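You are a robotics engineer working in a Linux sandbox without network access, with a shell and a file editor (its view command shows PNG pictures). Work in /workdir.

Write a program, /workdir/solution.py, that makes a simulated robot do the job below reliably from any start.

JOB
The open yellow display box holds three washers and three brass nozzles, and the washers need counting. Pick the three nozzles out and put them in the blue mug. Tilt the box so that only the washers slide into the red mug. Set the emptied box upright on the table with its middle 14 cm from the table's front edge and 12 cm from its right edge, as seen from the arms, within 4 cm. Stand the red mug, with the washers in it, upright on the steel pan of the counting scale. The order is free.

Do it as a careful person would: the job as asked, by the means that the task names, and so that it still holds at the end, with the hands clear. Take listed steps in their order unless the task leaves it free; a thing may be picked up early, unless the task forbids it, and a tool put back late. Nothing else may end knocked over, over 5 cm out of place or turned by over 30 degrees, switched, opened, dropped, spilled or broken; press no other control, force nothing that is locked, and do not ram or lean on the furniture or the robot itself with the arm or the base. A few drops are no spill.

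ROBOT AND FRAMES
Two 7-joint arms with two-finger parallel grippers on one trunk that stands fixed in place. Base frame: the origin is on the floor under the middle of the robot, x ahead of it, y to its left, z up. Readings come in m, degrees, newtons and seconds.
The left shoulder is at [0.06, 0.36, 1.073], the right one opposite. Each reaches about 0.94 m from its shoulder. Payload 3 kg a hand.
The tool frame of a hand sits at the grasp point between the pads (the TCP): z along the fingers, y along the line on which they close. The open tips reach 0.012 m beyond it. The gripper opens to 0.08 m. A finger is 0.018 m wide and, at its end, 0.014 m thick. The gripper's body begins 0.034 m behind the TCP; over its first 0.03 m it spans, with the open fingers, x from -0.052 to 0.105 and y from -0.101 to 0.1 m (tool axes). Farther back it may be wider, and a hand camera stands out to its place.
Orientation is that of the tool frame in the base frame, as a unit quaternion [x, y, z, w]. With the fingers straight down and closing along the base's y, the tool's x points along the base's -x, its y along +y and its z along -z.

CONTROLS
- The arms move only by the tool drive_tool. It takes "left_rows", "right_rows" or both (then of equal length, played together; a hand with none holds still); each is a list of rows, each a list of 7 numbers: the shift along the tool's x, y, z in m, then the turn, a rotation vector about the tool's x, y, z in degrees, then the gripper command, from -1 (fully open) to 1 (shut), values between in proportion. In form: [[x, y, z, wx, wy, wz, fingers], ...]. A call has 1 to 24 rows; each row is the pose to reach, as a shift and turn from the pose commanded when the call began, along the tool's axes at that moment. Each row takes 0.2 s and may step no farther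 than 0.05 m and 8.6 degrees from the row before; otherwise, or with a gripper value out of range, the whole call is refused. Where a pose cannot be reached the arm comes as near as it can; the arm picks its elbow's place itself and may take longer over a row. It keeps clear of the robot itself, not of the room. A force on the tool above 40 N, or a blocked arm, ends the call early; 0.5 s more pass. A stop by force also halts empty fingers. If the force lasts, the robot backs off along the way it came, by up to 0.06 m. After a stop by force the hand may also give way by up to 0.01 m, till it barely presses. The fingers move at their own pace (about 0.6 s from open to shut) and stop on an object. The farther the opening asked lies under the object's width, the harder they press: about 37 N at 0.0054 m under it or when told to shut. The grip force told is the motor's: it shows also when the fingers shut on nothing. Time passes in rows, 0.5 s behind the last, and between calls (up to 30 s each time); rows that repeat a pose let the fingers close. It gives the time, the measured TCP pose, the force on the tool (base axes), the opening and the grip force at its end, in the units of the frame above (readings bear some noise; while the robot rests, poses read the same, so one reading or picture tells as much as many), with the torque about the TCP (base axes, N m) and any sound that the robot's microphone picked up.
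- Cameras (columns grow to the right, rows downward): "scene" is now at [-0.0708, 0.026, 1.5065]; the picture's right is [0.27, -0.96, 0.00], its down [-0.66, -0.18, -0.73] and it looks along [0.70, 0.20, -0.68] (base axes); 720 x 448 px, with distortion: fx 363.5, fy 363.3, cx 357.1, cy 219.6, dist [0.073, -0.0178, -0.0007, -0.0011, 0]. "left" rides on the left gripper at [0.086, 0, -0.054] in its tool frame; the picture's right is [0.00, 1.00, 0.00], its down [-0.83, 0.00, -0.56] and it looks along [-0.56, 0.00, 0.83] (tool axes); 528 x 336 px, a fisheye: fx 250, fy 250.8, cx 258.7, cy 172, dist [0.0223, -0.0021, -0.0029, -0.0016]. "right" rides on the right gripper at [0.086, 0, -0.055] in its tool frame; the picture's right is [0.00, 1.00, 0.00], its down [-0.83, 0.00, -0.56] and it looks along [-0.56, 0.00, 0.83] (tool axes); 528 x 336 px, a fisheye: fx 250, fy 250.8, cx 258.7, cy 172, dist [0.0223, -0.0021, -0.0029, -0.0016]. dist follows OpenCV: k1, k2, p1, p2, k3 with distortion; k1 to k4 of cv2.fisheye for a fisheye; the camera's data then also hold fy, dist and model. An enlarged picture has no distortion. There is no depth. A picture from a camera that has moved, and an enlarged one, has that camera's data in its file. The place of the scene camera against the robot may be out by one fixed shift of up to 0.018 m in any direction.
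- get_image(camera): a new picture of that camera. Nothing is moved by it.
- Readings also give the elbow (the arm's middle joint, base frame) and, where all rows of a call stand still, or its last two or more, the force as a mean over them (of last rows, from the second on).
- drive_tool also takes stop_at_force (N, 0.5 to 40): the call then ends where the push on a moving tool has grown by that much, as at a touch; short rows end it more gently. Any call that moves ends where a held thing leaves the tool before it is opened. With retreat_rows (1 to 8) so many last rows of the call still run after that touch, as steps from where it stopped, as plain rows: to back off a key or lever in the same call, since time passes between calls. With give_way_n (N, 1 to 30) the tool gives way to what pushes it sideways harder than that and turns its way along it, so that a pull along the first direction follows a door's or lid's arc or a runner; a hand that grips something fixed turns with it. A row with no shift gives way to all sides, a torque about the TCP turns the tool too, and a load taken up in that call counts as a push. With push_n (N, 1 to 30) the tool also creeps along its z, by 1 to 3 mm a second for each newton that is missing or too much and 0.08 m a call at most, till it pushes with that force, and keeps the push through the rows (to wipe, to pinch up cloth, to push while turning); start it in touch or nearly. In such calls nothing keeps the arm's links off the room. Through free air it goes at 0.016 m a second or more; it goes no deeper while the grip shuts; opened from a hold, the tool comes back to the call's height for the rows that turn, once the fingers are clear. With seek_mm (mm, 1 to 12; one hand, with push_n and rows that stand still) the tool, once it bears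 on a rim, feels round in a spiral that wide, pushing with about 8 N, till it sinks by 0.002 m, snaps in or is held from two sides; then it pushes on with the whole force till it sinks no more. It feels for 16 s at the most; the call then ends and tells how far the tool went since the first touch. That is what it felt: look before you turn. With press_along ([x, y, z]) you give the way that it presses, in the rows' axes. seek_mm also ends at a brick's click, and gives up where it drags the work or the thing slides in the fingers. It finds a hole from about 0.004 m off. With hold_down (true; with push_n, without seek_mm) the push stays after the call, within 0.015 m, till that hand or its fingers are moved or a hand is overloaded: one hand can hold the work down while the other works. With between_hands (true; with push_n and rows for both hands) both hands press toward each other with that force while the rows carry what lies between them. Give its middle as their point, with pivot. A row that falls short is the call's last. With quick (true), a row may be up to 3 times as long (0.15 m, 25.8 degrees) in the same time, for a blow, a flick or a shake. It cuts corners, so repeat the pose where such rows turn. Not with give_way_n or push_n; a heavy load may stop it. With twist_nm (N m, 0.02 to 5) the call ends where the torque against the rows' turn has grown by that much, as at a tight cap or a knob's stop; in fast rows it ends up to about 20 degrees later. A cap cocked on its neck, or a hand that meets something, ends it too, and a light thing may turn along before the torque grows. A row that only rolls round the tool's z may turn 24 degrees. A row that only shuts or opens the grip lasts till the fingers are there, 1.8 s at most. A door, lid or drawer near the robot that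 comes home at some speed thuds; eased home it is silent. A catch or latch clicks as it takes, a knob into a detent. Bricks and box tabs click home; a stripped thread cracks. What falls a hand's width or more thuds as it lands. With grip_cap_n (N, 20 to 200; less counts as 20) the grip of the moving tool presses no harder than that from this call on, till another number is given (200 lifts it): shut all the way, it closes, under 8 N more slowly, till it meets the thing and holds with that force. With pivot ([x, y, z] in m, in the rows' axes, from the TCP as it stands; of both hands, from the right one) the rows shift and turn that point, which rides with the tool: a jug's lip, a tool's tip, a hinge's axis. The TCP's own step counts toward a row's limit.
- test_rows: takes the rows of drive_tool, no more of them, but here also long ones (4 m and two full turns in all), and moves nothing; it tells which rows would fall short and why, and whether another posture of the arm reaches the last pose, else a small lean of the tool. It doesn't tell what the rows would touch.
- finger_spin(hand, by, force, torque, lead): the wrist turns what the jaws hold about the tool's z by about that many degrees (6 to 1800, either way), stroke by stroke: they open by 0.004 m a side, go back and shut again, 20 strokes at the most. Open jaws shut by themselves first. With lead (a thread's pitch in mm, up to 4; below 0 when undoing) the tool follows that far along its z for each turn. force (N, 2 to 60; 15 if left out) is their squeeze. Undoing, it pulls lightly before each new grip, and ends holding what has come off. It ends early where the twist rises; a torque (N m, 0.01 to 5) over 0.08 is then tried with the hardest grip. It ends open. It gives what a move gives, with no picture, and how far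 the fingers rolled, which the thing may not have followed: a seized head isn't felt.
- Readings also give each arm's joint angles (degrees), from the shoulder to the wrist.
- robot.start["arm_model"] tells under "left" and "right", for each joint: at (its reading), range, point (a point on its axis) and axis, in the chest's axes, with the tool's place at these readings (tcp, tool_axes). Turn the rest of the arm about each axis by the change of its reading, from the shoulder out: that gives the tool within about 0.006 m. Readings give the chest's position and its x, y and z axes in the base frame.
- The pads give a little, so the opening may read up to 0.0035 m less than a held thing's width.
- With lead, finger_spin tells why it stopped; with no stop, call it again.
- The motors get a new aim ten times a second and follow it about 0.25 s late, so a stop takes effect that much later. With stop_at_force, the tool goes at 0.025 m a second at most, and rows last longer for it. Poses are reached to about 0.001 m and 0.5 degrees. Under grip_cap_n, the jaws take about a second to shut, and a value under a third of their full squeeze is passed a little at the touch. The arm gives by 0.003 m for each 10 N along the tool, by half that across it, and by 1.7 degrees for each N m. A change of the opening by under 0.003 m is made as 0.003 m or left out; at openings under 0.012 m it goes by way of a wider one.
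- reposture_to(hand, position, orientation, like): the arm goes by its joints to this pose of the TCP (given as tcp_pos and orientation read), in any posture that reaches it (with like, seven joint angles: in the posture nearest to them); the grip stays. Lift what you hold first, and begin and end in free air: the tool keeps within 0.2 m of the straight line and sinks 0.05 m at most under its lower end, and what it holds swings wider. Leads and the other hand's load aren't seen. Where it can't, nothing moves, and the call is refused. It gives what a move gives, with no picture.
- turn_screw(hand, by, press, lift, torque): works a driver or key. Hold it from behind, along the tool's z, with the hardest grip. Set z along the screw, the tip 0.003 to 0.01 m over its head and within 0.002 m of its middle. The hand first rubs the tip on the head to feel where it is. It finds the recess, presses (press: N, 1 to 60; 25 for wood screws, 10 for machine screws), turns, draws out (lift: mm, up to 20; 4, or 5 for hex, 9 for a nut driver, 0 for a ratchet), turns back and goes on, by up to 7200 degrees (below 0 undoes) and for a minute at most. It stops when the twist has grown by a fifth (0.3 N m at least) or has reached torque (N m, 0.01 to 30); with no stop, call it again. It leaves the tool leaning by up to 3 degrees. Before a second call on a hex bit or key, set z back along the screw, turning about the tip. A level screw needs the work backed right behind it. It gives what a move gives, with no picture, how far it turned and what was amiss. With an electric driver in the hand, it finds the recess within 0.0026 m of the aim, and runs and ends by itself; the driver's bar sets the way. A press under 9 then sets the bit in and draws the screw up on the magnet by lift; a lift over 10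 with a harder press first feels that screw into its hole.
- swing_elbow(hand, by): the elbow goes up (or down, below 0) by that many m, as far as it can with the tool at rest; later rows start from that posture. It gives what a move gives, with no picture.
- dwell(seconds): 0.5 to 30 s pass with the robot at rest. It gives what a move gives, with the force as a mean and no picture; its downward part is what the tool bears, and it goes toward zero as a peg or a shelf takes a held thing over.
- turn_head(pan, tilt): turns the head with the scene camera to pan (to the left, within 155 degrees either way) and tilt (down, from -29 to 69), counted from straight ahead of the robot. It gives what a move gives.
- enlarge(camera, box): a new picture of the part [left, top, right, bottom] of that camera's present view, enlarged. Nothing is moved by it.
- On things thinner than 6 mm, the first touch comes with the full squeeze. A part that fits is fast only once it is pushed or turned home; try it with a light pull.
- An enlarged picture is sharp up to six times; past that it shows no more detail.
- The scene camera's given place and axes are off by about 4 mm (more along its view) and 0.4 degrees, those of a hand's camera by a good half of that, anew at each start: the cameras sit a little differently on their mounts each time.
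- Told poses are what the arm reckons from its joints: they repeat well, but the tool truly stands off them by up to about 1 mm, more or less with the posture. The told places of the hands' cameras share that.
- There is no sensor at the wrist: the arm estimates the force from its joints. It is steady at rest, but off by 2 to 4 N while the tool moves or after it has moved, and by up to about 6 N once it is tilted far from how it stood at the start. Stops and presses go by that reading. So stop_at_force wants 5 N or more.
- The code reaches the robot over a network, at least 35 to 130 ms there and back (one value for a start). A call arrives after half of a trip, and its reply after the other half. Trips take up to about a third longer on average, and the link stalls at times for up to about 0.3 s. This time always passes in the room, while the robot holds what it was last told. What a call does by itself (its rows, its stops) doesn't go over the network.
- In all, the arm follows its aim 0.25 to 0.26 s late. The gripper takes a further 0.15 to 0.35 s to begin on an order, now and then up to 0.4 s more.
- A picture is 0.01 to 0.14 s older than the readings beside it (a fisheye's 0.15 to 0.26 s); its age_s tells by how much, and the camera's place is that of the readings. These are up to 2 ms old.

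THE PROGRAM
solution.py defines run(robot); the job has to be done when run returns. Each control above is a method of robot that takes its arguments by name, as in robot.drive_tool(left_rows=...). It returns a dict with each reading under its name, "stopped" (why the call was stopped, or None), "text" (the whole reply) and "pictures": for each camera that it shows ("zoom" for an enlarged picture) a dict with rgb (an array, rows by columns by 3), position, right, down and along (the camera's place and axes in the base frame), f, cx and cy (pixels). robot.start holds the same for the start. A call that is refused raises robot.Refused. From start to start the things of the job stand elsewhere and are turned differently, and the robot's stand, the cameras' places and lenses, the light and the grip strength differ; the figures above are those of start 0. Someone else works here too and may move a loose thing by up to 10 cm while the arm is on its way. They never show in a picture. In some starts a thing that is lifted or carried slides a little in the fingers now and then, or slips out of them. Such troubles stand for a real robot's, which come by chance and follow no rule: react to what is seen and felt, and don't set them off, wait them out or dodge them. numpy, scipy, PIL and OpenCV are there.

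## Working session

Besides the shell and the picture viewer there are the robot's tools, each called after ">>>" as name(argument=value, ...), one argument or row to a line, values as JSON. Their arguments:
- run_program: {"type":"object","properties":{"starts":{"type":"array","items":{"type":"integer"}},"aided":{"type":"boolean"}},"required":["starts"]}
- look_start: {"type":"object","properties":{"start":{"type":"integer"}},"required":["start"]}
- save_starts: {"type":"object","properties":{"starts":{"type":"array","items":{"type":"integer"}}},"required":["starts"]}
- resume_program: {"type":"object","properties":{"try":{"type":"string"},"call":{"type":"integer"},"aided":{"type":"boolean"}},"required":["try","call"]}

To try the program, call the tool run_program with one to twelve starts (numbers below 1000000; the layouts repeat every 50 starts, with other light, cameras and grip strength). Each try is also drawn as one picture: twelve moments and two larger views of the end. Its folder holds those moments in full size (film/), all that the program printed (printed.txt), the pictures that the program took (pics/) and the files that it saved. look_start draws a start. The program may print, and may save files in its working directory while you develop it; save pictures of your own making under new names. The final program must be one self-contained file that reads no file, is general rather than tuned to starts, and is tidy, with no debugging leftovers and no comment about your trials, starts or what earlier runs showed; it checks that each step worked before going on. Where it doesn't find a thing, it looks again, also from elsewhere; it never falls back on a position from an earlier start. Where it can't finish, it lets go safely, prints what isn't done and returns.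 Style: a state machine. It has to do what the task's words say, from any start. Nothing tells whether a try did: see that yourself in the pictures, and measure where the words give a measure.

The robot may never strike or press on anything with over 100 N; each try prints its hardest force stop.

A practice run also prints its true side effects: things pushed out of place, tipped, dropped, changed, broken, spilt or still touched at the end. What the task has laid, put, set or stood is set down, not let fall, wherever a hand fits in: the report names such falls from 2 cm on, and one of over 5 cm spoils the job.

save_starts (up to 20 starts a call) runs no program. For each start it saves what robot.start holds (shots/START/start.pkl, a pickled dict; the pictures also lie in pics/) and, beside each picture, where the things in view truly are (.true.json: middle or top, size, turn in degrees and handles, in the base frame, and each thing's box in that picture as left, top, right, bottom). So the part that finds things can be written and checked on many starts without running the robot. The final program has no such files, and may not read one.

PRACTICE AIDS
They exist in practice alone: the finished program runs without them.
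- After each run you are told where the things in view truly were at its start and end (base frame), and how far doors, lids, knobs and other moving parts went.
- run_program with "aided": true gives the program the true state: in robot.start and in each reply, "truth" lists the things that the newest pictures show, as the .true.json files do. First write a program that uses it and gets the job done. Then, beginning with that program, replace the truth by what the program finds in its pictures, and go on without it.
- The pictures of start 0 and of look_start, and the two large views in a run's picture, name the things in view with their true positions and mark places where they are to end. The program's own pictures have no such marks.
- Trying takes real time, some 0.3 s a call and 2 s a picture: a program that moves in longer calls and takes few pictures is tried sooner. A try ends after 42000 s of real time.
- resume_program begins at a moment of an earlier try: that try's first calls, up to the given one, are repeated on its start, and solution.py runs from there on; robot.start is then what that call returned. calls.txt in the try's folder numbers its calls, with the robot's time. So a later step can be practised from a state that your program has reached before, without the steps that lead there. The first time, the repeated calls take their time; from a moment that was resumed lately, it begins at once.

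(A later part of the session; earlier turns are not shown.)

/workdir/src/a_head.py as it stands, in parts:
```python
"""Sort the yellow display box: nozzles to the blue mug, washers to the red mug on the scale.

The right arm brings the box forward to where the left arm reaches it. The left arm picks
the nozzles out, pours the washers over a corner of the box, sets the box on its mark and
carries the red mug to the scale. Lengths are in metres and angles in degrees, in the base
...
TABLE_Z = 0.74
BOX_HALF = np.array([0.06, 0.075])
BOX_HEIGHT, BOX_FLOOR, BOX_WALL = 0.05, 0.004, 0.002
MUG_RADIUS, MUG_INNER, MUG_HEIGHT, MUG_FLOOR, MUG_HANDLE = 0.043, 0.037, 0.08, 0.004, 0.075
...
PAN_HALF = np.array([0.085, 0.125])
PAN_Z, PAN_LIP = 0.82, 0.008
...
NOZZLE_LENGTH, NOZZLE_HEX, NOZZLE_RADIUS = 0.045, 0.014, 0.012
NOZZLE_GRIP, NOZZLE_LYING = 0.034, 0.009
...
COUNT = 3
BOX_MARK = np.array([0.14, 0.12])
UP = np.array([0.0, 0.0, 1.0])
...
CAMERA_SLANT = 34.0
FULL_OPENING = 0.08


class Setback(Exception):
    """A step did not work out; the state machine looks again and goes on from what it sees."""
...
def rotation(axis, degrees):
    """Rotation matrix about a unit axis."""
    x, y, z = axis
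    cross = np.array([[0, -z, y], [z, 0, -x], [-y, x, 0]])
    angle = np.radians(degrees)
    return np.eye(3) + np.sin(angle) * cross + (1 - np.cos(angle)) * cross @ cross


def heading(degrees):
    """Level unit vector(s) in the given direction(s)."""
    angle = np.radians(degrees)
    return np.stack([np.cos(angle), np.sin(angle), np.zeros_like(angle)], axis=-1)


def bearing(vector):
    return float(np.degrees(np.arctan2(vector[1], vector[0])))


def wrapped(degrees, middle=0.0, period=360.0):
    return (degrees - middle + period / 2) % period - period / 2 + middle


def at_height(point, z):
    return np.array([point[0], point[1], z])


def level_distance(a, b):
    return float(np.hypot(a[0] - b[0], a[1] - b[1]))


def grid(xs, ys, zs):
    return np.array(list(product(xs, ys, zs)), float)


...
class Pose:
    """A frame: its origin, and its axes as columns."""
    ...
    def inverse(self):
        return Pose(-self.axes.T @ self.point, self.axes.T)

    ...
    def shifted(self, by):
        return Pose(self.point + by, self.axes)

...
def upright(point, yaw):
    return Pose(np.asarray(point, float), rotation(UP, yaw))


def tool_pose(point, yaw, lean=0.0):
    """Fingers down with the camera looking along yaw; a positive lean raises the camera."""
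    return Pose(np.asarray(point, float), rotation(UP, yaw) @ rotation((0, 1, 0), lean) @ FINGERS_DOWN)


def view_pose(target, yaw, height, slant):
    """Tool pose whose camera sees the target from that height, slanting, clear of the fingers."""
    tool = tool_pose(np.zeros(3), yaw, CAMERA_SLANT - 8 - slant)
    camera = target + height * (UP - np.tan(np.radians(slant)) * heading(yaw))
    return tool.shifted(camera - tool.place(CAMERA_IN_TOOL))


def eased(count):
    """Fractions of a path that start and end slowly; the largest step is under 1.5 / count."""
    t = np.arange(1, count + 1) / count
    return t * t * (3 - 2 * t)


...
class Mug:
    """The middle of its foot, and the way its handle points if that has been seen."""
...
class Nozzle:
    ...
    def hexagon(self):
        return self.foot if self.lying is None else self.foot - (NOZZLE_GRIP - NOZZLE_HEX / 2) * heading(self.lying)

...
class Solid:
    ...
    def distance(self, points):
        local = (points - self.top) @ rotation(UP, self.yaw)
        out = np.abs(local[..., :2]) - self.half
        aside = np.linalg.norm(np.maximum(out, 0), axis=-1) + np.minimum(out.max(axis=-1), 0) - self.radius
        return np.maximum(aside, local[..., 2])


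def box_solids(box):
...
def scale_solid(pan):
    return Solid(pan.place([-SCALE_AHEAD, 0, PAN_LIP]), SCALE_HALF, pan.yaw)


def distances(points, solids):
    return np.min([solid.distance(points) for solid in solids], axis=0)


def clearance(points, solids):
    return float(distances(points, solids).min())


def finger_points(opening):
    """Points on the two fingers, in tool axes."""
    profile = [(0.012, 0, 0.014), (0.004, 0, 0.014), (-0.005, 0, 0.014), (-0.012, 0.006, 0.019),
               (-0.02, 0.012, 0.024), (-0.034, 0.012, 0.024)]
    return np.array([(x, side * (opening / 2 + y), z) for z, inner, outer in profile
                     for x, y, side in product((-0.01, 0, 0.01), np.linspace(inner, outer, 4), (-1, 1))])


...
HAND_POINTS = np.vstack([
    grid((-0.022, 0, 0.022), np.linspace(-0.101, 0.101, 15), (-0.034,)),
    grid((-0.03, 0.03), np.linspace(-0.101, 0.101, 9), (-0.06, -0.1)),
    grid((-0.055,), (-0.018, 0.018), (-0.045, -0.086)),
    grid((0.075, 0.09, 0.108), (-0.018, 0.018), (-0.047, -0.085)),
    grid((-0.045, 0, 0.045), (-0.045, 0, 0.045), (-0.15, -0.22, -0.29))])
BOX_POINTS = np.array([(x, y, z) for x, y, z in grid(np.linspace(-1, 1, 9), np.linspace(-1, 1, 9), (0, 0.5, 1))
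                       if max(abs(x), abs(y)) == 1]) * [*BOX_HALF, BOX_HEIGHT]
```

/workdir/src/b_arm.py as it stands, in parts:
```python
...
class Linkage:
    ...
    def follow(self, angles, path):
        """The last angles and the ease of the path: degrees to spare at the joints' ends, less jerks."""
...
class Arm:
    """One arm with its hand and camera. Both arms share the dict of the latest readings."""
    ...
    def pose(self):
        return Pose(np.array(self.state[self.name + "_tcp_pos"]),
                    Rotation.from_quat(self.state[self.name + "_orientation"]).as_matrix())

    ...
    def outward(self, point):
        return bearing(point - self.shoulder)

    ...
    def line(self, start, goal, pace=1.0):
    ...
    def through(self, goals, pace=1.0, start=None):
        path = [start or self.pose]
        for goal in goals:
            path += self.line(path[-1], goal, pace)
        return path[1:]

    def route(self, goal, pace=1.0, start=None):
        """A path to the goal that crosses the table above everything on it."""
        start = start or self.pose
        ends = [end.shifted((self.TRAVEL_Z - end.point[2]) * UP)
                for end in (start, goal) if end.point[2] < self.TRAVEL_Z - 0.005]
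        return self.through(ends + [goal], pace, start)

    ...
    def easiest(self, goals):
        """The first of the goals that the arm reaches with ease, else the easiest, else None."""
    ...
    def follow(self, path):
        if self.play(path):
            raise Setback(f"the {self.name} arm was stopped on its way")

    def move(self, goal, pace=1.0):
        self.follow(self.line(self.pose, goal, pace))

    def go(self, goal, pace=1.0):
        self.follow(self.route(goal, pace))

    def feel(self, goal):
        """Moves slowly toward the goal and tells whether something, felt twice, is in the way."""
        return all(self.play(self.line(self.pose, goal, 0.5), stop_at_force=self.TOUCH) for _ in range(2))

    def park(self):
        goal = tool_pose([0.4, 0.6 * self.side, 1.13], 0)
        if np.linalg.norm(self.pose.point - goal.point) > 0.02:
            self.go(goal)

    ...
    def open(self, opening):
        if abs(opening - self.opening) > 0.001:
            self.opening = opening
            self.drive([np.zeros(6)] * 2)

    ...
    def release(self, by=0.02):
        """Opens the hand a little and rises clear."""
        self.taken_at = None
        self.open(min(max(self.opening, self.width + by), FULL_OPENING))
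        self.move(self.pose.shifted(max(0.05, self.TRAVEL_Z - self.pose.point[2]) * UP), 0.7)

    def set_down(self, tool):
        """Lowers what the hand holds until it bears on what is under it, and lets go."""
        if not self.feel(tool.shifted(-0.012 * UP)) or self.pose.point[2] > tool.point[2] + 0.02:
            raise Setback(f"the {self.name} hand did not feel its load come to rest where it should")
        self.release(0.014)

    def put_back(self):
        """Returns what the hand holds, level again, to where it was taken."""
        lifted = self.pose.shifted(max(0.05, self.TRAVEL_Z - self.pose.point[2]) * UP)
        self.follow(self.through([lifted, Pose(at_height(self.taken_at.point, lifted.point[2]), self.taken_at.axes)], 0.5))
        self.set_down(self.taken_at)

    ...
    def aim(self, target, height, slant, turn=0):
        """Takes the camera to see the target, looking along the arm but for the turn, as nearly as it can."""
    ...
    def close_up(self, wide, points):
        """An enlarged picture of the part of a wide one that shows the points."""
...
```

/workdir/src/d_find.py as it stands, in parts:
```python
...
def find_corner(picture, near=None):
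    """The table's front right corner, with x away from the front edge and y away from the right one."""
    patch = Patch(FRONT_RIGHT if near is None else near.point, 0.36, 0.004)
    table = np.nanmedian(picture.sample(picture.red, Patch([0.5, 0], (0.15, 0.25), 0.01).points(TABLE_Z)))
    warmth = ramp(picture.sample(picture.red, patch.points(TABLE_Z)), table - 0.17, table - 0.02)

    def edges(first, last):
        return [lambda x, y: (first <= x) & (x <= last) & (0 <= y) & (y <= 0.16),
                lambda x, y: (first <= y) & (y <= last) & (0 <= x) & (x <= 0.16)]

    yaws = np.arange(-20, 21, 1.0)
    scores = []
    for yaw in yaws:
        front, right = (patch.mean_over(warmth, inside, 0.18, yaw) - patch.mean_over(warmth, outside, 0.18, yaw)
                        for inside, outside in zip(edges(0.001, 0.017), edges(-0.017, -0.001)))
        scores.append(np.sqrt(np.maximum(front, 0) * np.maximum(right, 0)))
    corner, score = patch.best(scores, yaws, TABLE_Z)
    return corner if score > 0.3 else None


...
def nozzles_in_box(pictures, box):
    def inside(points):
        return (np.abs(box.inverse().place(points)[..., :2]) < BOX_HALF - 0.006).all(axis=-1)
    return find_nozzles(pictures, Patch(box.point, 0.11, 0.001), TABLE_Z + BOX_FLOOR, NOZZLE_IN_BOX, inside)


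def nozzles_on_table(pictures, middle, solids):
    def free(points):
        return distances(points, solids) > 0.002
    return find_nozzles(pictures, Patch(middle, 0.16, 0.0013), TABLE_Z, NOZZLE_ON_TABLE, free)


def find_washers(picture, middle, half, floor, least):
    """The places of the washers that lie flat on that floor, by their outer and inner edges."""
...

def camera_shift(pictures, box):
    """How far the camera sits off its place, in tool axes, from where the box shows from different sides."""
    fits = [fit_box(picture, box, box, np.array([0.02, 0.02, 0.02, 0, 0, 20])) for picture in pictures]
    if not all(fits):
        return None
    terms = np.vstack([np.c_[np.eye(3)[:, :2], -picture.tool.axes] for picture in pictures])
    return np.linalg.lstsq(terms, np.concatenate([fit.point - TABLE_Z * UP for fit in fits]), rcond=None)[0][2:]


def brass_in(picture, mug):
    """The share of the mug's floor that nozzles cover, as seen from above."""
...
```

```bash
cd /workdir && sed -i 's/return corner if score > 0.3 else None/return corner if score > 1.2 else None/' src/d_find.py && cat > src/e_plan.py <<'EOF'
# ---------------------------------------------------------------- what has been seen

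class Scene:
    """The last sighting of each thing, by name."""
    FINDERS = {"table's corner": find_corner, "pan": find_pan, "box": find_box,
               "red mug": partial(find_mug, "red"), "blue mug": partial(find_mug, "blue")}

    def __init__(self):
        self.seen = {}

    def __getitem__(self, name):
        return self.seen[name]

    def missing(self):
        return [name for name in self.FINDERS if name not in self.seen]

    def add_missing(self, picture):
        """Takes in those of the missing things that the picture shows steeply enough to place them."""
        for name in self.missing():
            thing = self.FINDERS[name](picture)
            if thing is None and name == "red mug" and "pan" in self.seen:
                thing = self.FINDERS[name](picture, Mug(self["pan"].point))
            if thing and level_distance(thing.point, picture.position) < 0.93 * (picture.position - thing.point)[2]:
                self.seen[name] = thing

    def update(self, name, picture, least=0.0):
        """Tells how far the thing shows from its last sighting, or None; notes it if that is over the least."""
        thing = self.FINDERS[name](picture, self[name])
        if thing is None:
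            return None
        moved = level_distance(thing.point, self[name].point)
        if moved >= least:
            self.seen[name] = thing
        return moved

    def lose(self, name):
        del self.seen[name]
        raise Setback(f"the {name} does not show where it was")

    def solids(self, but=None):
        parts = {"scale": [scale_solid(self["pan"])], "box": box_solids(self["box"]),
                 "red mug": self["red mug"].solids(), "blue mug": self["blue mug"].solids()}
        return [solid for name, part in parts.items() if name != but for solid in part]

    def mark(self):
        return self["table's corner"].place([*BOX_MARK, 0])

    def box_on_mark(self):
        return "box" in self.seen and "table's corner" in self.seen and level_distance(self["box"].point, self.mark()) < 0.025

    def mug_on_pan(self):
        return ("red mug" in self.seen and "pan" in self.seen
                and (np.abs(self["pan"].inverse().place(self["red mug"].point)) < [*(PAN_HALF - MUG_RADIUS), 0.01]).all())

    def box_spot(self, room, arm, reach):
        """A place for the box near its mark that has that room around it and is within the arm's reach."""
        corner, solids = self["table's corner"], self.solids(but="box")
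        yaw = wrapped(corner.yaw, self["box"].yaw, 90)

        def merit(spot):
            return (min(clearance(spot.place(BOX_POINTS), solids), room) - 0.1 * level_distance(spot.point, self.mark())
                    - 3 * max(level_distance(spot.point, arm.shoulder) - reach, 0))
        places = corner.place(grid(np.arange(0.11, 0.32, 0.01), np.arange(0.11, 0.32, 0.01), (0,)))
        return max((upright(place, yaw) for place in places), key=merit)


# ---------------------------------------------------------------- grips and paths

def hand_clearance(tool, solids):
    return clearance(tool.place(OPEN_HAND), solids)


def nozzle_grips(nozzle):
    """Tool poses that pinch the nozzle's tip, each with a small cost for leaning or gripping high."""
    if nozzle.lying is None:
        yaws, heights = range(0, 360, 15), (NOZZLE_GRIP + 0.001, NOZZLE_GRIP + 0.008)
    else:
        yaws, heights = (nozzle.lying, nozzle.lying + 180), (NOZZLE_LYING + 0.008,)
    for yaw, lean, height in product(yaws, (0, 20, -20, 35, -35), heights):
        yield tool_pose(nozzle.foot + height * UP, yaw, lean), 0.1 * abs(lean) + 400 * (height - heights[0])


def nozzle_releases(mug, ahead, first):
    """Tool poses deep in the mug that put a nozzle off to one side after the other.

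    Its hexagon is that far ahead of the tool, the way the camera looks.
    """
    for side, way in product(first + np.array([0, 120, 240, 60, 180, 300]), (1, -1)):
        if way * ahead > -0.004:
            tool = tool_pose(mug.rim + min(0.006, 0.018 - abs(ahead)) * heading(side), side + 90 - 90 * way, -6 * way)
            yield tool.shifted(0.029 * tool.axes[:, 2])


def bowed(path, danger):
    """The level path, bowed sideways as far as it pays to have less danger under it."""
    across = heading(bearing(path[-1].point - path[0].point) + 90)
    t = eased(len(path))
    shifts = np.arange(-0.2, 0.21, 0.02)[:, None, None] * (4 * t * (1 - t))[:, None] * across
    ground = np.array([at_height(pose.point, TABLE_Z) for pose in path])
    best = min(shifts, key=lambda shift: danger(ground + shift).mean() + 0.1 * np.abs(shift).max())
    return [pose.shifted(shift) for pose, shift in zip(path, best)]


@dataclass
class WallGrip:
    """The tool in the box's frame, and the signs of the corner that lies opposite."""
    tool: Pose
    corner: np.ndarray


def wall_grips(places, lean):
    """Pinches on the box's walls; the places are shares of the way from a wall's middle to its end."""
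    half = np.r_[BOX_HALF, 0]
    for wall, side, place in product((0, 90, 180, 270), (-90, 90), places):
        out, along = heading(wall).round(), heading(wall + side).round()
        point = out * (half - BOX_WALL / 2) + place * along * (half - 0.03) + (BOX_HEIGHT - 0.011) * UP
        yield WallGrip(tool_pose(point, wall - side, lean), -(out + along))


def rim_grips(mug):
    """Pinches on the mug's rim away from its handle, in a frame at its foot."""
    for at, side in product(range(0, 360, 15), (-90, 90)):
        if abs(wrapped(at - mug.handle)) >= 45:
            yield tool_pose((MUG_INNER + 0.002) * heading(at) + (MUG_HEIGHT - 0.012) * UP, at + side)


class Pour:
    """Tool poses that tilt the box over the corner opposite the grip, with that corner's lip over the mug."""
    READY, BRINK, EMPTY = 50, 80, 122

    def __init__(self, grip, mug, toward):
        self.grip = grip
        self.lip = grip.corner * np.r_[BOX_HALF, 0] + BOX_HEIGHT * UP
        self.hinge = heading(bearing(grip.corner) + 90)
        self.yaw = toward - bearing(grip.corner)
        self.spot = mug.rim - 0.02 * heading(toward)

    def tool_at(self, tilt, spot, yaw):
        axes = rotation(UP, yaw) @ rotation(self.hinge, tilt)
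        cosine = np.cos(np.radians(tilt))
        height = self.spot[2] + 0.011 + cosine * (BOX_HEIGHT + 0.008 if cosine > 0 else 0.014)
        return Pose(at_height(spot, height) - axes @ self.lip, axes) @ self.grip.tool

    def approach(self, box):
        """From level above a place of the box to the first tilt at the mug."""
        start = box.place(self.lip)
        turn = wrapped(self.yaw - box.yaw)
        steps = max(level_distance(start, self.spot) / 0.02, np.hypot(turn, self.READY) / 4)
        return [self.tool_at(self.READY * t, start + t * (self.spot - start), box.yaw + t * turn)
                for t in np.r_[0, eased(int(1.5 * steps) + 1)]]

    def tilting(self, first, last, step):
        return [self.tool_at(tilt, self.spot, self.yaw)
                for tilt in np.linspace(first, last, int(abs(last - first) / step) + 1)]


EOF
cat > src/f_job.py <<'EOF'
# ---------------------------------------------------------------- the job

class Job:
    """The state machine. A state is a method that does one step, checks it and returns the next state.

    inspect_box is the hub: it chooses each step from what it sees. A setback in any state leads
    to recover, and from there by way of survey back to the hub.
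    """
    MOST_STATES, MOST_SETBACKS, MOST_SEARCHES, MOST_POURS = 200, 15, 3, 3
    LEFT_REACH = 0.79

    # The hand that looks, with the place, yaw and lean of its tool, for as long as things are missing.
    LOOKOUTS = [("right", (0.5, -0.2), 0, 15), ("left", (0.5, 0.25), 0, 15), ("left", (0.68, 0.17), 0, 5),
                ("right", (0.68, -0.2), 0, 15), ("right", (0.42, -0.3), 30, 25), ("left", (0.45, 0.05), -60, 20),
                ("left", (0.55, 0.45), -30, 20), ("left", (0.72, 0.3), -45, 10), ("right", (0.62, -0.05), 60, 15)]

    def __init__(self, robot):
        self.robot = robot
        readings = robot.dwell(seconds=0.5)
        self.left, self.right = Arm(robot, "left", readings), Arm(robot, "right", readings)
        self.scene = Scene()
        self.setbacks = self.searches = self.pours = 0
        self.nozzles, self.hexagon, self.under_way = [], None, False
        self.delivered, self.brass = 0, 0.0
        self.drops, self.failed_grips = [], []
        self.pour, self.washers_in_mug = None, False

    def run(self):
        state = self.survey
        for _ in range(self.MOST_STATES):
            try:
                state = state()
            except (Setback, self.robot.Refused) as trouble:
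                print(f"{state.__name__}: {trouble}")
                self.setbacks += 1
                state = self.recover if self.setbacks < self.MOST_SETBACKS else None
            if state is None:
                break
        self.finish()

    # States: getting the picture

    def survey(self):
        for hand, place, yaw, lean in self.LOOKOUTS:
            if self.scene.missing():
                arm = self.use(self.left if hand == "left" else self.right)
                arm.open(FULL_OPENING)
                arm.go(tool_pose(at_height(place, TABLE_Z + 0.34 + 0.02 * (self.setbacks % 3)), yaw, lean))
                self.scene.add_missing(arm.picture())
        if self.scene.missing():
            raise Setback("not found: " + ", ".join(self.scene.missing()))
        return self.count_nozzles if self.under_way else self.inspect_box

    def inspect_box(self):
        scene = self.scene
        arm = self.use(self.nearer_arm())
        close_ups = self.look_into_box(arm)
        self.nozzles = nozzles_in_box(close_ups, scene["box"])
        washers = self.pours == 0 or any(washers_in_box(close_up, scene["box"]) for close_up in close_ups)
        to_pour = washers and self.pours < self.MOST_POURS and not scene.mug_on_pan()
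        self.washers_in_mug &= not washers
        if arm is self.right and (self.nozzles or to_pour):
            return self.fetch_box
        if self.nozzles:
            return self.pick_nozzle
        if self.delivered < COUNT and self.searches < self.MOST_SEARCHES:
            return self.seek_nozzle
        if to_pour:
            return self.bring_box_to_mug
        if not scene.mug_on_pan():
            return self.carry_mug if washers else self.check_washers
        return None if scene.box_on_mark() else self.put_box_on_mark

    def recover(self):
        for arm in (self.left, self.right):
            if arm.holding:
                arm.put_back()
            elif arm.pose.point[2] < arm.TRAVEL_Z:
                if self.under_way:
                    self.drops.insert(0, at_height(arm.pose.point, TABLE_Z))
                arm.release(0.008)
        return self.survey

    # States: the box

    def fetch_box(self):
        self.shift_box(self.right, self.scene.box_spot(0.14, self.left, self.LEFT_REACH - 0.06))
        return self.inspect_box

    def put_box_on_mark(self):
        arm = self.use(self.nearer_arm())
        spot = self.scene.box_spot(0.01, arm, self.LEFT_REACH)
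        if level_distance(spot.point, self.scene.mark()) > 0.02:
            self.look_at(self.use(self.left), "blue mug", 0.15, 10)
            raise Setback("there is no room for the box on its mark")
        self.shift_box(arm, spot)
        return self.inspect_box

    # States: the nozzles

    def pick_nozzle(self):
        arm = self.use(self.left)
        options = []
        for nozzle in self.nozzles:
            solids = self.scene.solids() + [solid for other in self.nozzles if other is not nozzle for solid in other.solids()]
            options += [(self.merit(tool, solids, 0.012) - cost - 0.01 * abs(wrapped(tool.yaw - 90)), tool, nozzle)
                        for tool, cost in nozzle_grips(nozzle)]
        options.sort(key=lambda option: -option[0])
        tool, nozzle = next(((tool, nozzle) for _, tool, nozzle in options if arm.ease(arm.route(tool)) > 10), (None, None))
        if tool is None:
            raise Setback("no grip on a nozzle is within reach")
        arm.open(GRIP_OPENING)
        arm.go(tool.shifted(0.07 * UP))
        if nozzle.foot[2] > TABLE_Z and self.recheck(arm, "box") > 0.007:
            raise Setback("the box has been moved")
        self.take(arm, tool, 0.004, 0.025)
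        self.hexagon, self.under_way = tool.inverse().place(nozzle.hexagon + NOZZLE_HEX / 2 * UP), True
        return self.carry_nozzle

    def carry_nozzle(self):
        arm, scene = self.left, self.scene
        mug = scene["blue mug"]
        above = mug.rim + 0.06 * UP
        lifted = Pose(at_height(arm.pose.point, above[2]), arm.pose.axes)
        goal = arm.easiest(tool_pose(above, tool.yaw + 180) for tool in self.releases())
        if goal is None:
            raise Setback("the blue mug is out of reach")

        def danger(ground):
            off_edges = scene["table's corner"].inverse().place(ground)[:, :2].min(axis=1)
            gaps = [distances(ground, scene["red mug"].solids()), off_edges, scale_solid(scene["pan"]).distance(ground)]
            return np.array([2, 2, 1]) @ np.maximum(1 - np.array(gaps) / 0.06, 0) ** 2
        arm.follow(arm.line(arm.pose, lifted, 0.7) + bowed(arm.line(lifted, goal, 0.6), danger))
        return self.carry_nozzle if self.recheck(arm, "blue mug") > 0.015 else self.lower_nozzle

    def lower_nozzle(self):
        arm = self.left
        rim = self.scene["blue mug"].rim[2]
        for tool in self.releases():
            above = Pose(at_height(tool.point, rim + 0.045), tool.axes)
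            if arm.ease(arm.through([above, tool])) < 5:
                continue
            arm.move(above, 0.6)
            if not arm.feel(tool) or arm.pose.point[2] < rim - 0.012:
                arm.release(0.008)
                return self.count_nozzles
            arm.move(above, 0.6)
        raise Setback("the nozzle does not go down into the blue mug")

    def count_nozzles(self):
        arm = self.use(self.left)
        wide = self.look_at(arm, "blue mug", 0.15, 5)
        mug = self.scene["blue mug"]
        brass = brass_in(arm.close_up(wide, circle(mug.rim, MUG_RADIUS)), mug)
        self.delivered += brass > self.brass + 0.05
        self.brass, self.under_way = brass, False
        return self.inspect_box

    def seek_nozzle(self):
        arm, scene = self.use(self.left), self.scene
        start, end = scene["box"].point, scene["blue mug"].point
        for place in self.drops + [start + share * (end - start) for share in (0.15, 0.5, 0.9)]:
            self.nozzles = self.look_for_nozzles(arm, place)
            if self.nozzles:
                self.nozzles = self.look_for_nozzles(arm, self.nozzles[0].foot)
            if self.nozzles:
                return self.pick_nozzle
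        self.searches += 1
        return self.count_nozzles

    # States: the washers

    def bring_box_to_mug(self):
        arm = self.use(self.left)
        self.look_at(arm, "red mug", 0.17, 10)
        pour = self.pour = self.plan_pour(arm)
        self.take_box(arm, pour.grip)
        path = pour.approach(self.scene["box"]) + pour.tilting(pour.READY, pour.BRINK, 4)
        arm.follow(arm.line(arm.pose, path[0], 0.5) + path[1:])
        return self.empty_box

    def empty_box(self):
        if self.watch_red_mug() > 0.015:
            raise Setback("the red mug has been moved")
        self.left.follow(self.pour.tilting(self.pour.BRINK, self.pour.EMPTY, 1.5))
        self.pours += 1
        self.robot.dwell(seconds=1)
        return self.set_box_down

    def set_box_down(self):
        arm, pour = self.use(self.left), self.pour
        for spot in (self.scene.box_spot(0.02, arm, self.LEFT_REACH), self.scene["box"]):
            path = pour.tilting(pour.EMPTY, pour.READY, 5) + pour.approach(spot)[::-1]
            if arm.ease(path + arm.line(path[-1], spot @ pour.grip.tool)) > 5:
                break
        arm.follow(path)
        arm.set_down(spot @ pour.grip.tool)
        self.scene.seen["box"] = spot
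        return self.inspect_box

    def check_washers(self):
        arm = self.use(self.left)
        wide = self.look_at(arm, "red mug", 0.15, 5)
        mug = self.scene["red mug"]
        inside = find_washers(arm.close_up(wide, circle(mug.rim, MUG_RADIUS)), mug.point, MUG_RADIUS,
                              mug.point[2] + MUG_FLOOR, 0.3)
        self.washers_in_mug = bool(inside)
        return self.carry_mug

    def carry_mug(self):
        arm, scene = self.use(self.left), self.scene
        for turn in (0, -90, -160):
            self.look_at(arm, "red mug", 0.17, 10, turn)
            if scene["red mug"].handle is not None:
                break
        else:
            raise Setback("the red mug's handle does not show")
        grip, end = self.plan_mug_carry(arm)
        arm.open(GRIP_OPENING)
        arm.go(grip.shifted(scene["red mug"].point + 0.07 * UP))
        if self.recheck(arm, "red mug") > 0.015:
            raise Setback("the red mug has been moved")
        self.take(arm, grip.shifted(scene["red mug"].point), 0.002, 0.009)
        above = (end @ grip).shifted(0.025 * UP)
        arm.follow(arm.through([Pose(at_height(arm.pose.point, above.point[2]), grip.axes), above], 0.5))
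        arm.set_down(end @ grip)
        scene.seen["red mug"] = Mug(end.point)
        self.look_at(arm, "red mug", 0.15, 35)
        if not scene.mug_on_pan():
            raise Setback("the red mug does not stand on the pan")
        return self.inspect_box

    def finish(self):
        for arm in (self.left, self.right):
            with suppress(Setback, self.robot.Refused):
                if arm.holding:
                    arm.put_back()
            with suppress(Setback, self.robot.Refused):
                if arm.holding:
                    arm.feel(Pose(at_height(arm.pose.point, TABLE_Z), arm.pose.axes))
                if arm.opening == 0:
                    arm.release()
                arm.park()
        checks = {"three nozzles in the blue mug": self.delivered >= COUNT,
                  "the washers in the red mug": self.washers_in_mug,
                  "the box on its mark": self.scene.box_on_mark(),
                  "the red mug on the scale's pan": self.scene.mug_on_pan()}
        undone = [what for what, done in checks.items() if not done]
        print("Not done: " + "; ".join(undone) if undone else "The job is done.")

    # Looking

    def use(self, arm):
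        """Takes the other arm out of this one's way."""
        (self.right if arm is self.left else self.left).park()
        return arm

    def nearer_arm(self):
        near = level_distance(self.scene["box"].point, self.left.shoulder) < self.LEFT_REACH
        return self.left if near else self.right

    def turns(self):
        """Two sides to look from, which change after each setback and each fruitless search."""
        return np.array([-60, -165]) + 45 * ((self.setbacks + self.searches) % 3)

    def look_at(self, arm, name, height, slant, turn=0):
        """A picture aimed at the thing's rim, from higher up and other sides if it does not show at first."""
        for higher, aside in ((0, 0), (0, 0), (0.1, 0), (0.1, -70), (0, 0)):
            thing = self.scene[name]
            rim = thing.point + (BOX_HEIGHT if name == "box" else MUG_HEIGHT) * UP
            arm.aim(rim, height + higher, slant, turn + aside)
            picture = arm.picture()
            moved = self.scene.update(name, picture)
            if moved is not None and moved < 0.03 and not higher:
                return picture
        return self.scene.lose(name)

    def recheck(self, arm, name):
        """Tells how far the thing has moved, as seen from where the hand hovers or else from higher up."""
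        for _ in range(3):
            moved = self.scene.update(name, arm.picture())
            if moved is not None:
                return moved
            arm.move(arm.pose.shifted(0.04 * UP))
        raise Setback(f"the {name} does not show under the hand")

    def look_into_box(self, arm):
        """Close-ups of the box from two sides. Where it shows in both also tells how the camera sits."""
        scene, wides, close_ups = self.scene, [], []
        for turn in self.turns():
            wides.append(self.look_at(arm, "box", 0.2, 20, turn))
            close_ups.append(arm.close_up(wides[-1], scene["box"].place(BOX_POINTS)))
        shift = camera_shift(wides, scene["box"])
        if shift is None or np.linalg.norm(arm.camera_shift + shift) > 0.016:
            raise Setback("the box does not show at the same place from two sides")
        arm.camera_shift += shift
        for picture in wides + close_ups:
            picture.position += picture.tool.axes @ shift
        for wide in wides:
            scene.update("box", wide)
            for mug in ("red mug", "blue mug"):
                scene.update(mug, wide, least=0.03)
        return close_ups

    def look_for_nozzles(self, arm, place):
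        close_ups = []
        for turn in self.turns():
            arm.aim(place, 0.24, 15, turn)
            close_ups.append(arm.close_up(arm.picture(), circle(place, 0.15)))
        return nozzles_on_table(close_ups, place, self.scene.solids())

    def watch_red_mug(self):
        """Tells how far the red mug has moved, as the free hand sees it from the side."""
        arm, rim = self.right, self.scene["red mug"].rim
        for yaws in ((105, 90, 120), (75, 60, 135)):
            goal = arm.easiest(view_pose(rim, yaw, 0.37, slant) for slant in (52, 56) for yaw in yaws)
            if goal is not None:
                arm.go(goal)
                moved = self.scene.update("red mug", arm.close_up(arm.picture(), circle(rim, 0.15)), least=0.015)
                if moved is not None:
                    return moved
        return 0.0

    # Choosing and taking grips

    def merit(self, tool, solids, enough):
        """Millimetres of room for the open hand, as far as they count; less for a grip that has failed."""
        failed = sum(np.linalg.norm(tool.point - other.point) < 0.01 and np.linalg.norm(tool.axes - other.axes) < 0.5
                     for other in self.failed_grips)
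        return 1000 * min(hand_clearance(tool, solids), enough) - 10 * failed

    def take(self, arm, tool, thinnest, thickest):
        self.failed_grips.append(tool)
        arm.take(tool, thinnest, thickest)
        self.failed_grips.pop()

    def take_box(self, arm, grip):
        planned = self.scene["box"]
        arm.open(GRIP_OPENING)
        arm.go((planned @ grip.tool).shifted(0.07 * UP))
        if self.recheck(arm, "box") > 0.012 or abs(self.scene["box"].yaw - planned.yaw) > 8:
            raise Setback("the box has been moved")
        tool = self.scene["box"] @ grip.tool
        arm.move(tool.shifted(0.045 * UP), 0.6)
        self.take(arm, tool, 0.001, 0.006)

    def shift_box(self, arm, spot):
        """Carries the box level to the spot: just above the table, or over the mugs where one is near the way."""
        box, solids = self.scene["box"], self.scene.solids(but="box")
        contents = [solid for nozzle in self.nozzles for solid in nozzle.solids()]
        way = np.linspace(box.place(BOX_POINTS), spot.place(BOX_POINTS), 12)
        lift = 0.015 if clearance(way, solids) > min(0.025, clearance(way[0], solids) - 0.003) else MUG_HEIGHT + 0.025

        def path(grip):
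            return [(place @ grip.tool).shifted(lift * UP) for place in (box, spot)]

        def merit(grip):
            start, end = box @ grip.tool, spot @ grip.tool
            ease = arm.ease(arm.route(start) + arm.through(path(grip) + [end], start=start))
            return (min(self.merit(start, solids, 0.03), self.merit(end, solids, 0.03)) + min(ease, 30)
                    + 3 * self.merit(start, solids + contents, 0.01) - 100 * np.hypot(*grip.tool.point[:2]))
        grip = max(wall_grips((0, 1, -1), 0), key=merit)
        self.take_box(arm, grip)
        box = self.scene["box"]
        arm.follow(arm.through(path(grip), 0.5))
        self.scene.seen["box"] = spot
        arm.set_down(spot @ grip.tool)

    def releases(self):
        return nozzle_releases(self.scene["blue mug"], -self.hexagon[0], -60 - 120 * self.delivered)

    def plan_pour(self, arm):
        """The grip and the way to pour that leave the most room to the hand and to the arm's joints."""
        box, mug, solids = self.scene["box"], self.scene["red mug"], self.scene.solids(but="box")
        best, best_merit = None, -np.inf
        for grip in wall_grips((1,), -15):
            tool = box @ grip.tool
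            angles, ease = arm.linkage.follow(arm.angles, arm.route(tool) + arm.line(tool, tool.shifted(0.1 * UP)))
            if angles is None or hand_clearance(tool, solids) < 0.005:
                continue
            for turn in (-90, -105, -75, -120, -60, 90, 105, 75, 120):
                pour = Pour(grip, mug, arm.outward(mug.point) + turn)
                path = pour.approach(box)[::2] + pour.tilting(pour.READY, pour.EMPTY, 6)
                room = min(clearance(pose.place(HAND_POINTS), solids) for pose in path[::2])
                merit = (min(ease, arm.linkage.follow(angles, path)[1], 40) + self.merit(tool, solids, min(room, 0.025))
                         - 0.03 * abs(wrapped(pour.yaw - box.yaw)) - 10 * (turn > 0))
                if merit > best_merit and room > 0:
                    best, best_merit = pour, merit
        if best is None:
            raise Setback("the box cannot be tilted over the red mug from where it stands")
        return best

    def plan_mug_carry(self, arm):
        """A grip on the red mug, and the place on the pan that the arm reaches with it."""
        mug, pan, solids = self.scene["red mug"], self.scene["pan"], self.scene.solids(but="red mug")
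        near_side = arm.outward(pan.point) + 180

        def merit(grip):
            tool = grip.shifted(mug.point)
            return (self.merit(tool, solids, 0.03) + min(arm.ease(arm.route(tool)), 30)
                    - 0.05 * abs(wrapped(bearing(grip.point) - near_side)) - 0.05 * abs(wrapped(tool.yaw - 90)))
        for grip in sorted(rim_grips(mug), key=merit, reverse=True)[:8]:
            lifted = grip.shifted(at_height(mug.point, PAN_Z + 0.025))
            angles, _ = arm.linkage.follow(arm.angles, arm.route(lifted))
            for back, turn in product((0, 0.015, 0.03), (0, 30, -30, 60, -60)):
                end = upright(pan.point + back * heading(near_side), near_side + turn - bearing(grip.point))
                path = arm.through([(end @ grip).shifted(z * UP) for z in (0.025, 0, 0.05)], start=lifted)
                if angles is not None and arm.linkage.follow(angles, path)[1] > 10:
                    return grip, end
        raise Setback("the red mug cannot be carried to the pan")


def run(robot):
    Job(robot).run()
EOF
rm src/e_job.py
python - <<'EOF'
p='/workdir/src/a_head.py'; s=open(p).read()
s=s.replace("FULL_OPENING = 0.08\n","FULL_OPENING, GRIP_OPENING = 0.08, 0.026\n")
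s=s.replace('''def grid(xs, ys, zs):''','''def circle(middle, radius):
    return middle + radius * heading(np.arange(0, 360, 30))


def grid(xs, ys, zs):''')
s=s.replace('''BOX_POINTS = np.array''','''OPEN_HAND = np.vstack([finger_points(GRIP_OPENING), HAND_POINTS])
BOX_POINTS = np.array''')
open(p,'w').write(s)
p='/workdir/src/d_find.py'; s=open(p).read()
s=s.replace('''def camera_shift(''','''def washers_in_box(picture, box):
    return [place for place in find_washers(picture, box.point, 0.1, TABLE_Z + BOX_FLOOR, 0.3)
            if (np.abs(box.inverse().place(place)[:2]) < BOX_HALF - 0.008).all()]


def camera_shift(''')
open(p,'w').write(s)
EOF
cat > dev/aid_state.py <<'EOF'


# development wrapper: traces the states and keeps what the job believed
def _trace():
    import functools, time
    for name in ("survey inspect_box recover fetch_box put_box_on_mark pick_nozzle carry_nozzle lower_nozzle count_nozzles seek_nozzle "
                 "bring_box_to_mug empty_box set_box_down check_washers carry_mug pick_washer").split():
        if not hasattr(Job, name): continue
        def wrap(f):
            @functools.wraps(f)
            def g(self):
                n = len(self.robot.log)
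                try: return f(self)
                finally:
                    extra = {"inspect_box": lambda: f"{len(self.nozzles)}", "count_nozzles": lambda: f"{self.delivered},{self.brass:.2f}"}.get(f.__name__, str)()
                    _STATES.append(f"{n}:{f.__name__}{extra and '=' + extra}")
                    self.robot.log[-1]['belief'] = dict(state=f.__name__, seen={k: (v.point, getattr(v, 'handle', None) if isinstance(v, Mug) else v.yaw) for k, v in self.scene.seen.items()},
                        nozzles=[(z.foot, z.lying) for z in self.nozzles], shifts=(self.left.camera_shift.copy(), self.right.camera_shift.copy()))
                    open('states.txt', 'w').write(' '.join(_STATES) + '\n')
            return g
        setattr(Job, name, wrap(getattr(Job, name)))
_STATES = []
_trace()
EOF
cat > build.sh <<'EOF'
#!/bin/bash
cd /workdir; cat src/a_head.py src/b_arm.py src/c_pic.py src/d_find.py src/e_plan.py src/f_job.py "$@" > solution.py; python -c "import solution" && wc -l solution.py
EOF
chmod +x build.sh; ./build.sh dev/aid_state.py dev/aid_log.py; python -m pyflakes solution.py 2>&1 | head
```

```text
1467 solution.py
python3.13: No module named pyflakes
```

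>>> run_program(
  starts=[0,1],
  aided=true,
)

```text
start 0: the program ran to its end; ended at 481 s after 200 calls; force stops 0; side effects: none; picture: runs/011_start0/film.png
truly, at the start (base frame, m): glue nozzle middle [0.775, -0.12, 0.766], turned 90.0 degrees; enamel mug middle [0.522, 0.468, 0.78], turned 42.0 degrees; glue nozzle middle [0.785, -0.16, 0.766], turned 90.0 degrees; glue nozzle middle [0.775, -0.2, 0.766], turned 90.0 degrees; display box middle [0.78, -0.16, 0.765], turned -90.0 degrees; enamel mug middle [0.471, 0.036, 0.78], turned -149.0 degrees; washer middle [0.815, -0.2, 0.745], turned 90.0 degrees; washer middle [0.745, -0.16, 0.745], turned 90.0 degrees; packing table middle [0.9, 0.52, 0.37], turned 90.0 degrees; scale pan top [0.875, 0.14, 0.82], turned -90.0 degrees; counting scale article dial middle [0.72, 0.245, 0.801], turned to 0.0 degrees (shut 0.0, open 120.0); counting scale tare button middle [0.704, 0.14, 0.796], slid to -0.0 (shut 0.0, open 0.004); counting scale power switch middle [0.69, 0.025, 0.804], turned to -0.0 degrees (shut 0.0, open 56.0); counting scale pan middle [0.875, 0.14, 0.819], slid to 0.0015 (shut 0.0, open 0.016)
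truly, at the end (base frame, m): enamel mug middle [0.52, 0.469, 0.78], turned 41.0 degrees; glue nozzle middle [0.516, 0.472, 0.766], turned 108.0 degrees; display box middle [0.538, -0.175, 0.765], turned -90.0 degrees; enamel mug middle [0.86, 0.136, 0.86], turned -147.0 degrees; packing table middle [0.9, 0.52, 0.37], turned 90.0 degrees; scale pan top [0.875, 0.14, 0.819], turned -90.0 degrees
truly, parts that move: counting scale article dial turns from 0 (shut) to 120 (open) degrees: 0 at the start, 0 to 0 on the way, 0 at the end; counting scale tare button slides from 0 (shut) to 4 (open) mm: -0 at the start, -0 to -0 on the way, -0 at the end; counting scale power switch turns from 0 (shut) to 56 (open) degrees: -0 at the start, -0 to -0 on the way, -0 at the end; counting scale pan slides from 0 (shut) to 16 (open) mm: 1.5 at the start, 1.5 to 3.9 on the way, 2.3 at the end; bag sealer time dial turns from 0 (shut) to 140 (open) degrees: 0 at the start, 0 to 0 on the way, 0 at the end
   note 66 163.2 ['heard: thud', 'stopped in row 19 (left hand): the held thing left the tool; the commanded pose is now the measured one']
carry_nozzle: the left hand lost what it held
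The job is done.

start 1: the program ran to its end; ended at 454 s after 186 calls; force stops 0; side effects: none; picture: runs/011_start1/film.png
truly, at the start (base frame, m): glue nozzle middle [0.775, -0.07, 0.766], turned 90.0 degrees; enamel mug middle [0.551, 0.356, 0.78], turned 66.0 degrees; glue nozzle middle [0.785, -0.11, 0.766], turned 90.0 degrees; glue nozzle middle [0.775, -0.15, 0.766], turned 90.0 degrees; display box middle [0.78, -0.11, 0.765], turned -90.0 degrees; enamel mug middle [0.487, 0.088, 0.78], turned 52.0 degrees; washer middle [0.815, -0.07, 0.745], turned 90.0 degrees; packing table middle [0.9, 0.57, 0.37], turned 90.0 degrees; scale pan top [0.875, 0.19, 0.82], turned -90.0 degrees
truly, at the end (base frame, m): glue nozzle middle [0.552, 0.354, 0.766], turned -118.0 degrees; enamel mug middle [0.551, 0.356, 0.78], turned 65.0 degrees; glue nozzle middle [0.552, 0.331, 0.766], turned 122.0 degrees; display box middle [0.537, -0.126, 0.765], turned -90.0 degrees; enamel mug middle [0.883, 0.202, 0.86], turned 45.0 degrees; packing table middle [0.9, 0.57, 0.37], turned 90.0 degrees; scale pan top [0.875, 0.19, 0.819], turned -90.0 degrees
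truly, parts that move: counting scale power switch turns from 0 (shut) to 56 (open) degrees: -0 at the start, -0 to -0 on the way, -0 at the end; counting scale tare button slides from 0 (shut) to 4 (open) mm: -0 at the start, -0 to -0 on the way, -0 at the end; counting scale article dial turns from 0 (shut) to 120 (open) degrees: 0 at the start, 0 to 0 on the way, 0 at the end; counting scale pan slides from 0 (shut) to 16 (open) mm: 1.5 at the start, 1.5 to 4.2 on the way, 2.3 at the end
   note 65 156.4 ['stopped in row 5 (left hand): the held thing left the tool; the commanded pose is now the measured one']
carry_nozzle: the left hand lost what it held
   note 141 340.4 ['heard: thud']
The job is done.
```

View /workdir/runs/011_start0/film.png

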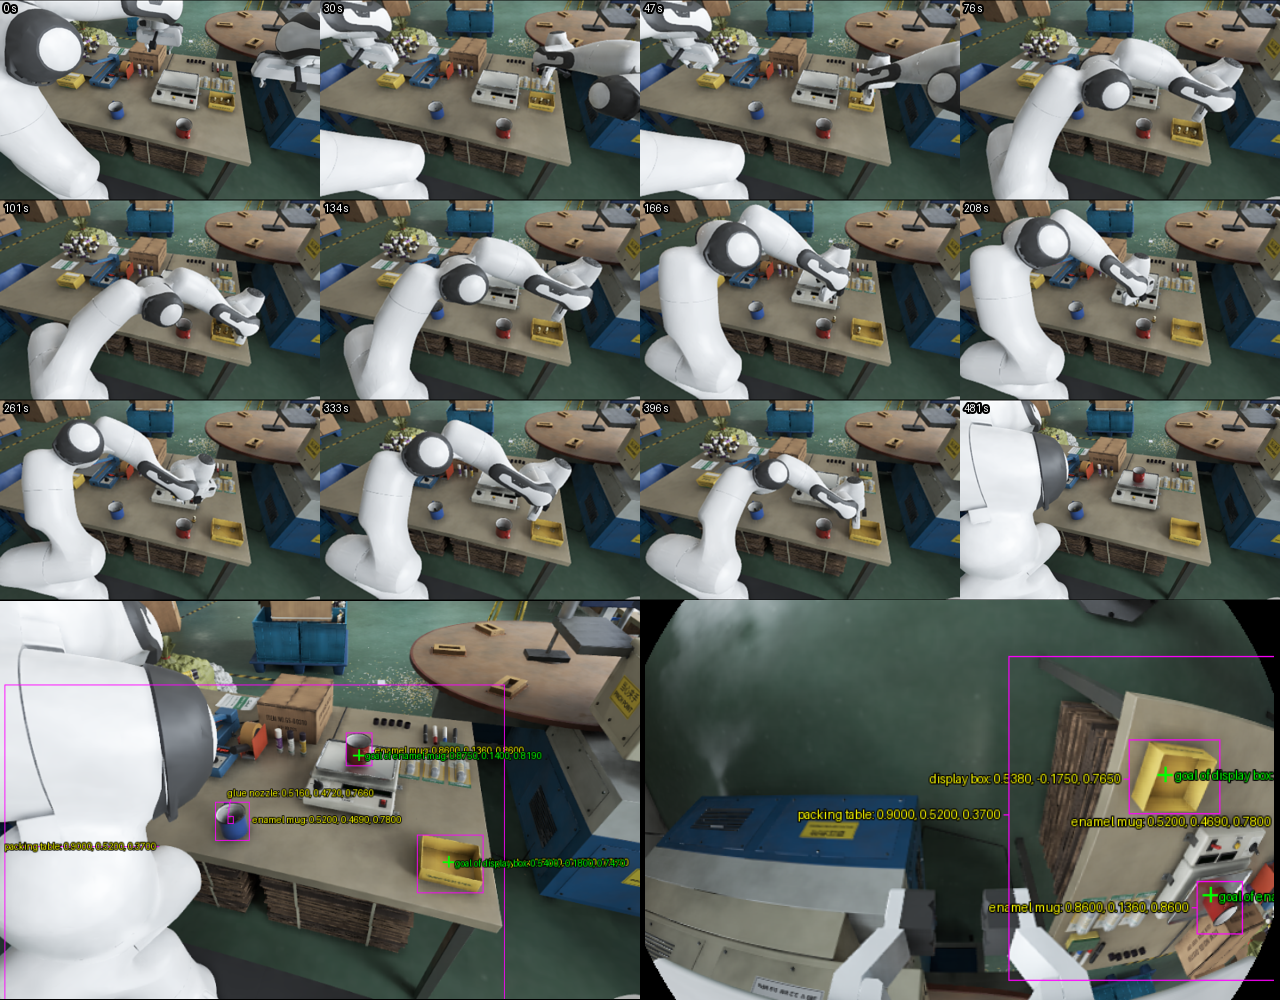

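```bash
cd /workdir; cat runs/011_start*/states.txt; ls runs/011_start0/film; python - <<'EOF'
import pickle
L=pickle.load(open('runs/011_start0/log.pkl','rb'))
import numpy as np
for i,e in enumerate(L):
    if e['call']=='drive_tool' and (e['stopped'] or 'stop_at' in str(e['kw'].keys())):
        h='left' if 'left_rows' in e['kw'] else 'right'
        print(i,e['clock'],e['who'][2:5],np.round(e[h+'_tcp_pos'],3),np.round(e[h+'_contact_force'],1),(e['stopped'] or '')[:70])
print([t for t in L[-3].get('truth') or []][:2])
EOF
```

```text
2:survey 10:inspect_box=3 17:fetch_box 28:inspect_box=3 36:pick_nozzle 42:carry_nozzle 45:lower_nozzle 49:count_nozzles=1,0.10 53:inspect_box=2 60:pick_nozzle 66:carry_nozzle 67:recover 69:survey 69:count_nozzles=1,0.11 74:inspect_box=1 81:pick_nozzle 86:carry_nozzle 89:lower_nozzle 93:count_nozzles=2,0.20 98:inspect_box=0 105:seek_nozzle 118:pick_nozzle 123:carry_nozzle 126:lower_nozzle 130:count_nozzles=3,0.31 134:inspect_box=0 140:bring_box_to_mug 151:empty_box 158:set_box_down 166:inspect_box=0 173:check_washers 177:carry_mug 193:inspect_box=0
2:survey 10:inspect_box=3 17:fetch_box 28:inspect_box=3 36:pick_nozzle 42:carry_nozzle 45:lower_nozzle 49:count_nozzles=1,0.10 53:inspect_box=2 59:pick_nozzle 65:carry_nozzle 66:recover 68:survey 68:count_nozzles=1,0.10 72:inspect_box=2 78:pick_nozzle 83:carry_nozzle 86:lower_nozzle 90:count_nozzles=2,0.20 95:inspect_box=1 101:pick_nozzle 106:carry_nozzle 110:lower_nozzle 114:count_nozzles=3,0.30 118:inspect_box=0 124:bring_box_to_mug 136:empty_box 143:set_box_down 152:inspect_box=0 159:check_washers 163:carry_mug 179:inspect_box=0
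00_0s.png
01_30s.png
02_47s.png
03_76s.png
04_101s.png
05_134s.png
06_166s.png
07_208s.png
08_261s.png
09_333s.png
10_396s.png
11_481s.png
21 50.5 ['<genexpr>', 'feel', 'take'] [ 0.721 -0.16   0.779] [1.5 0.9 2. ] 
24 58.9 ['<genexpr>', 'feel', 'set_down'] [ 0.479 -0.186  0.78 ] [ 1.3  2.2 -0.5] stopped in row 2 (right hand): the force on the tool changed by as muc
25 59.9 ['<genexpr>', 'feel', 'set_down'] [ 0.479 -0.186  0.78 ] [0.9 1.6 1.2] stopped in row 1 (right hand): the force on the tool changed by as muc
40 98.8 ['<genexpr>', 'feel', 'take'] [ 0.533 -0.223  0.779] [ 1.6 -1.1  1.2] 
46 116.7 ['<genexpr>', 'feel', 'lower_nozzle'] [0.514 0.452 0.79 ] [ 0.6 -0.1  0.8] 
64 156.6 ['<genexpr>', 'feel', 'take'] [ 0.543 -0.185  0.779] [-0.2 -0.8  1.6] 
66 163.2 ['follow', 'carry_nozzle', 'g'] [0.584 0.029 0.881] [ 0.1 -0.7  0.8] stopped in row 19 (left hand): the held thing left the tool; the comma
84 201.1 ['<genexpr>', 'feel', 'take'] [ 0.534 -0.145  0.778] [ 0.3 -0.5  1. ] 
90 218.1 ['<genexpr>', 'feel', 'lower_nozzle'] [0.501 0.458 0.79 ] [ 0.3 -0.6  0.9] 
121 290.8 ['<genexpr>', 'feel', 'take'] [ 0.58  -0.005  0.775] [ 1.1 -0.4 -0.3] 
127 306.4 ['<genexpr>', 'feel', 'lower_nozzle'] [0.512 0.466 0.791] [ 0.3 -0.4  0.5] 
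147 348.1 ['<genexpr>', 'feel', 'take'] [ 0.595 -0.141  0.778] [-0.2 -1.9  1.7] 
162 395.8 ['<genexpr>', 'feel', 'set_down'] [ 0.597 -0.131  0.778] [-0.1 -1.   0.8] stopped in row 8 (left hand): the force on the tool changed by as much
163 396.9 ['<genexpr>', 'feel', 'set_down'] [ 0.597 -0.131  0.778] [ 0.4 -1.2  0.8] stopped in row 1 (left hand): the force on the tool changed by as much
182 434.2 ['<genexpr>', 'feel', 'take'] [0.447 0.056 0.808] [-0.3 -0.2  0. ] 
186 446.8 ['<genexpr>', 'feel', 'set_down'] [0.835 0.154 0.888] [-0.8  0.5  1.3] stopped in row 3 (left hand): the force on the tool changed by as much
187 448.0 ['<genexpr>', 'feel', 'set_down'] [0.835 0.154 0.887] [-0.1  0.7  2.8] stopped in row 2 (left hand): the force on the tool changed by as much
[{'name': 'glue nozzle', 'centre': [0.486, 0.462, 0.766], 'size': [0.024, 0.021, 0.045], 'yaw': 21.0, 'tilt': 0, 'foot_top_z': [0.744, 0.789]}, {'name': 'enamel mug', 'centre': [0.52, 0.469, 0.78], 'size': [0.118, 0.086, 0.08], 'yaw': 41.0, 'tilt': 0, 'foot_top_z': [0.74, 0.82], 'handles': [[0.563, 0.507, 0.791]]}]
```

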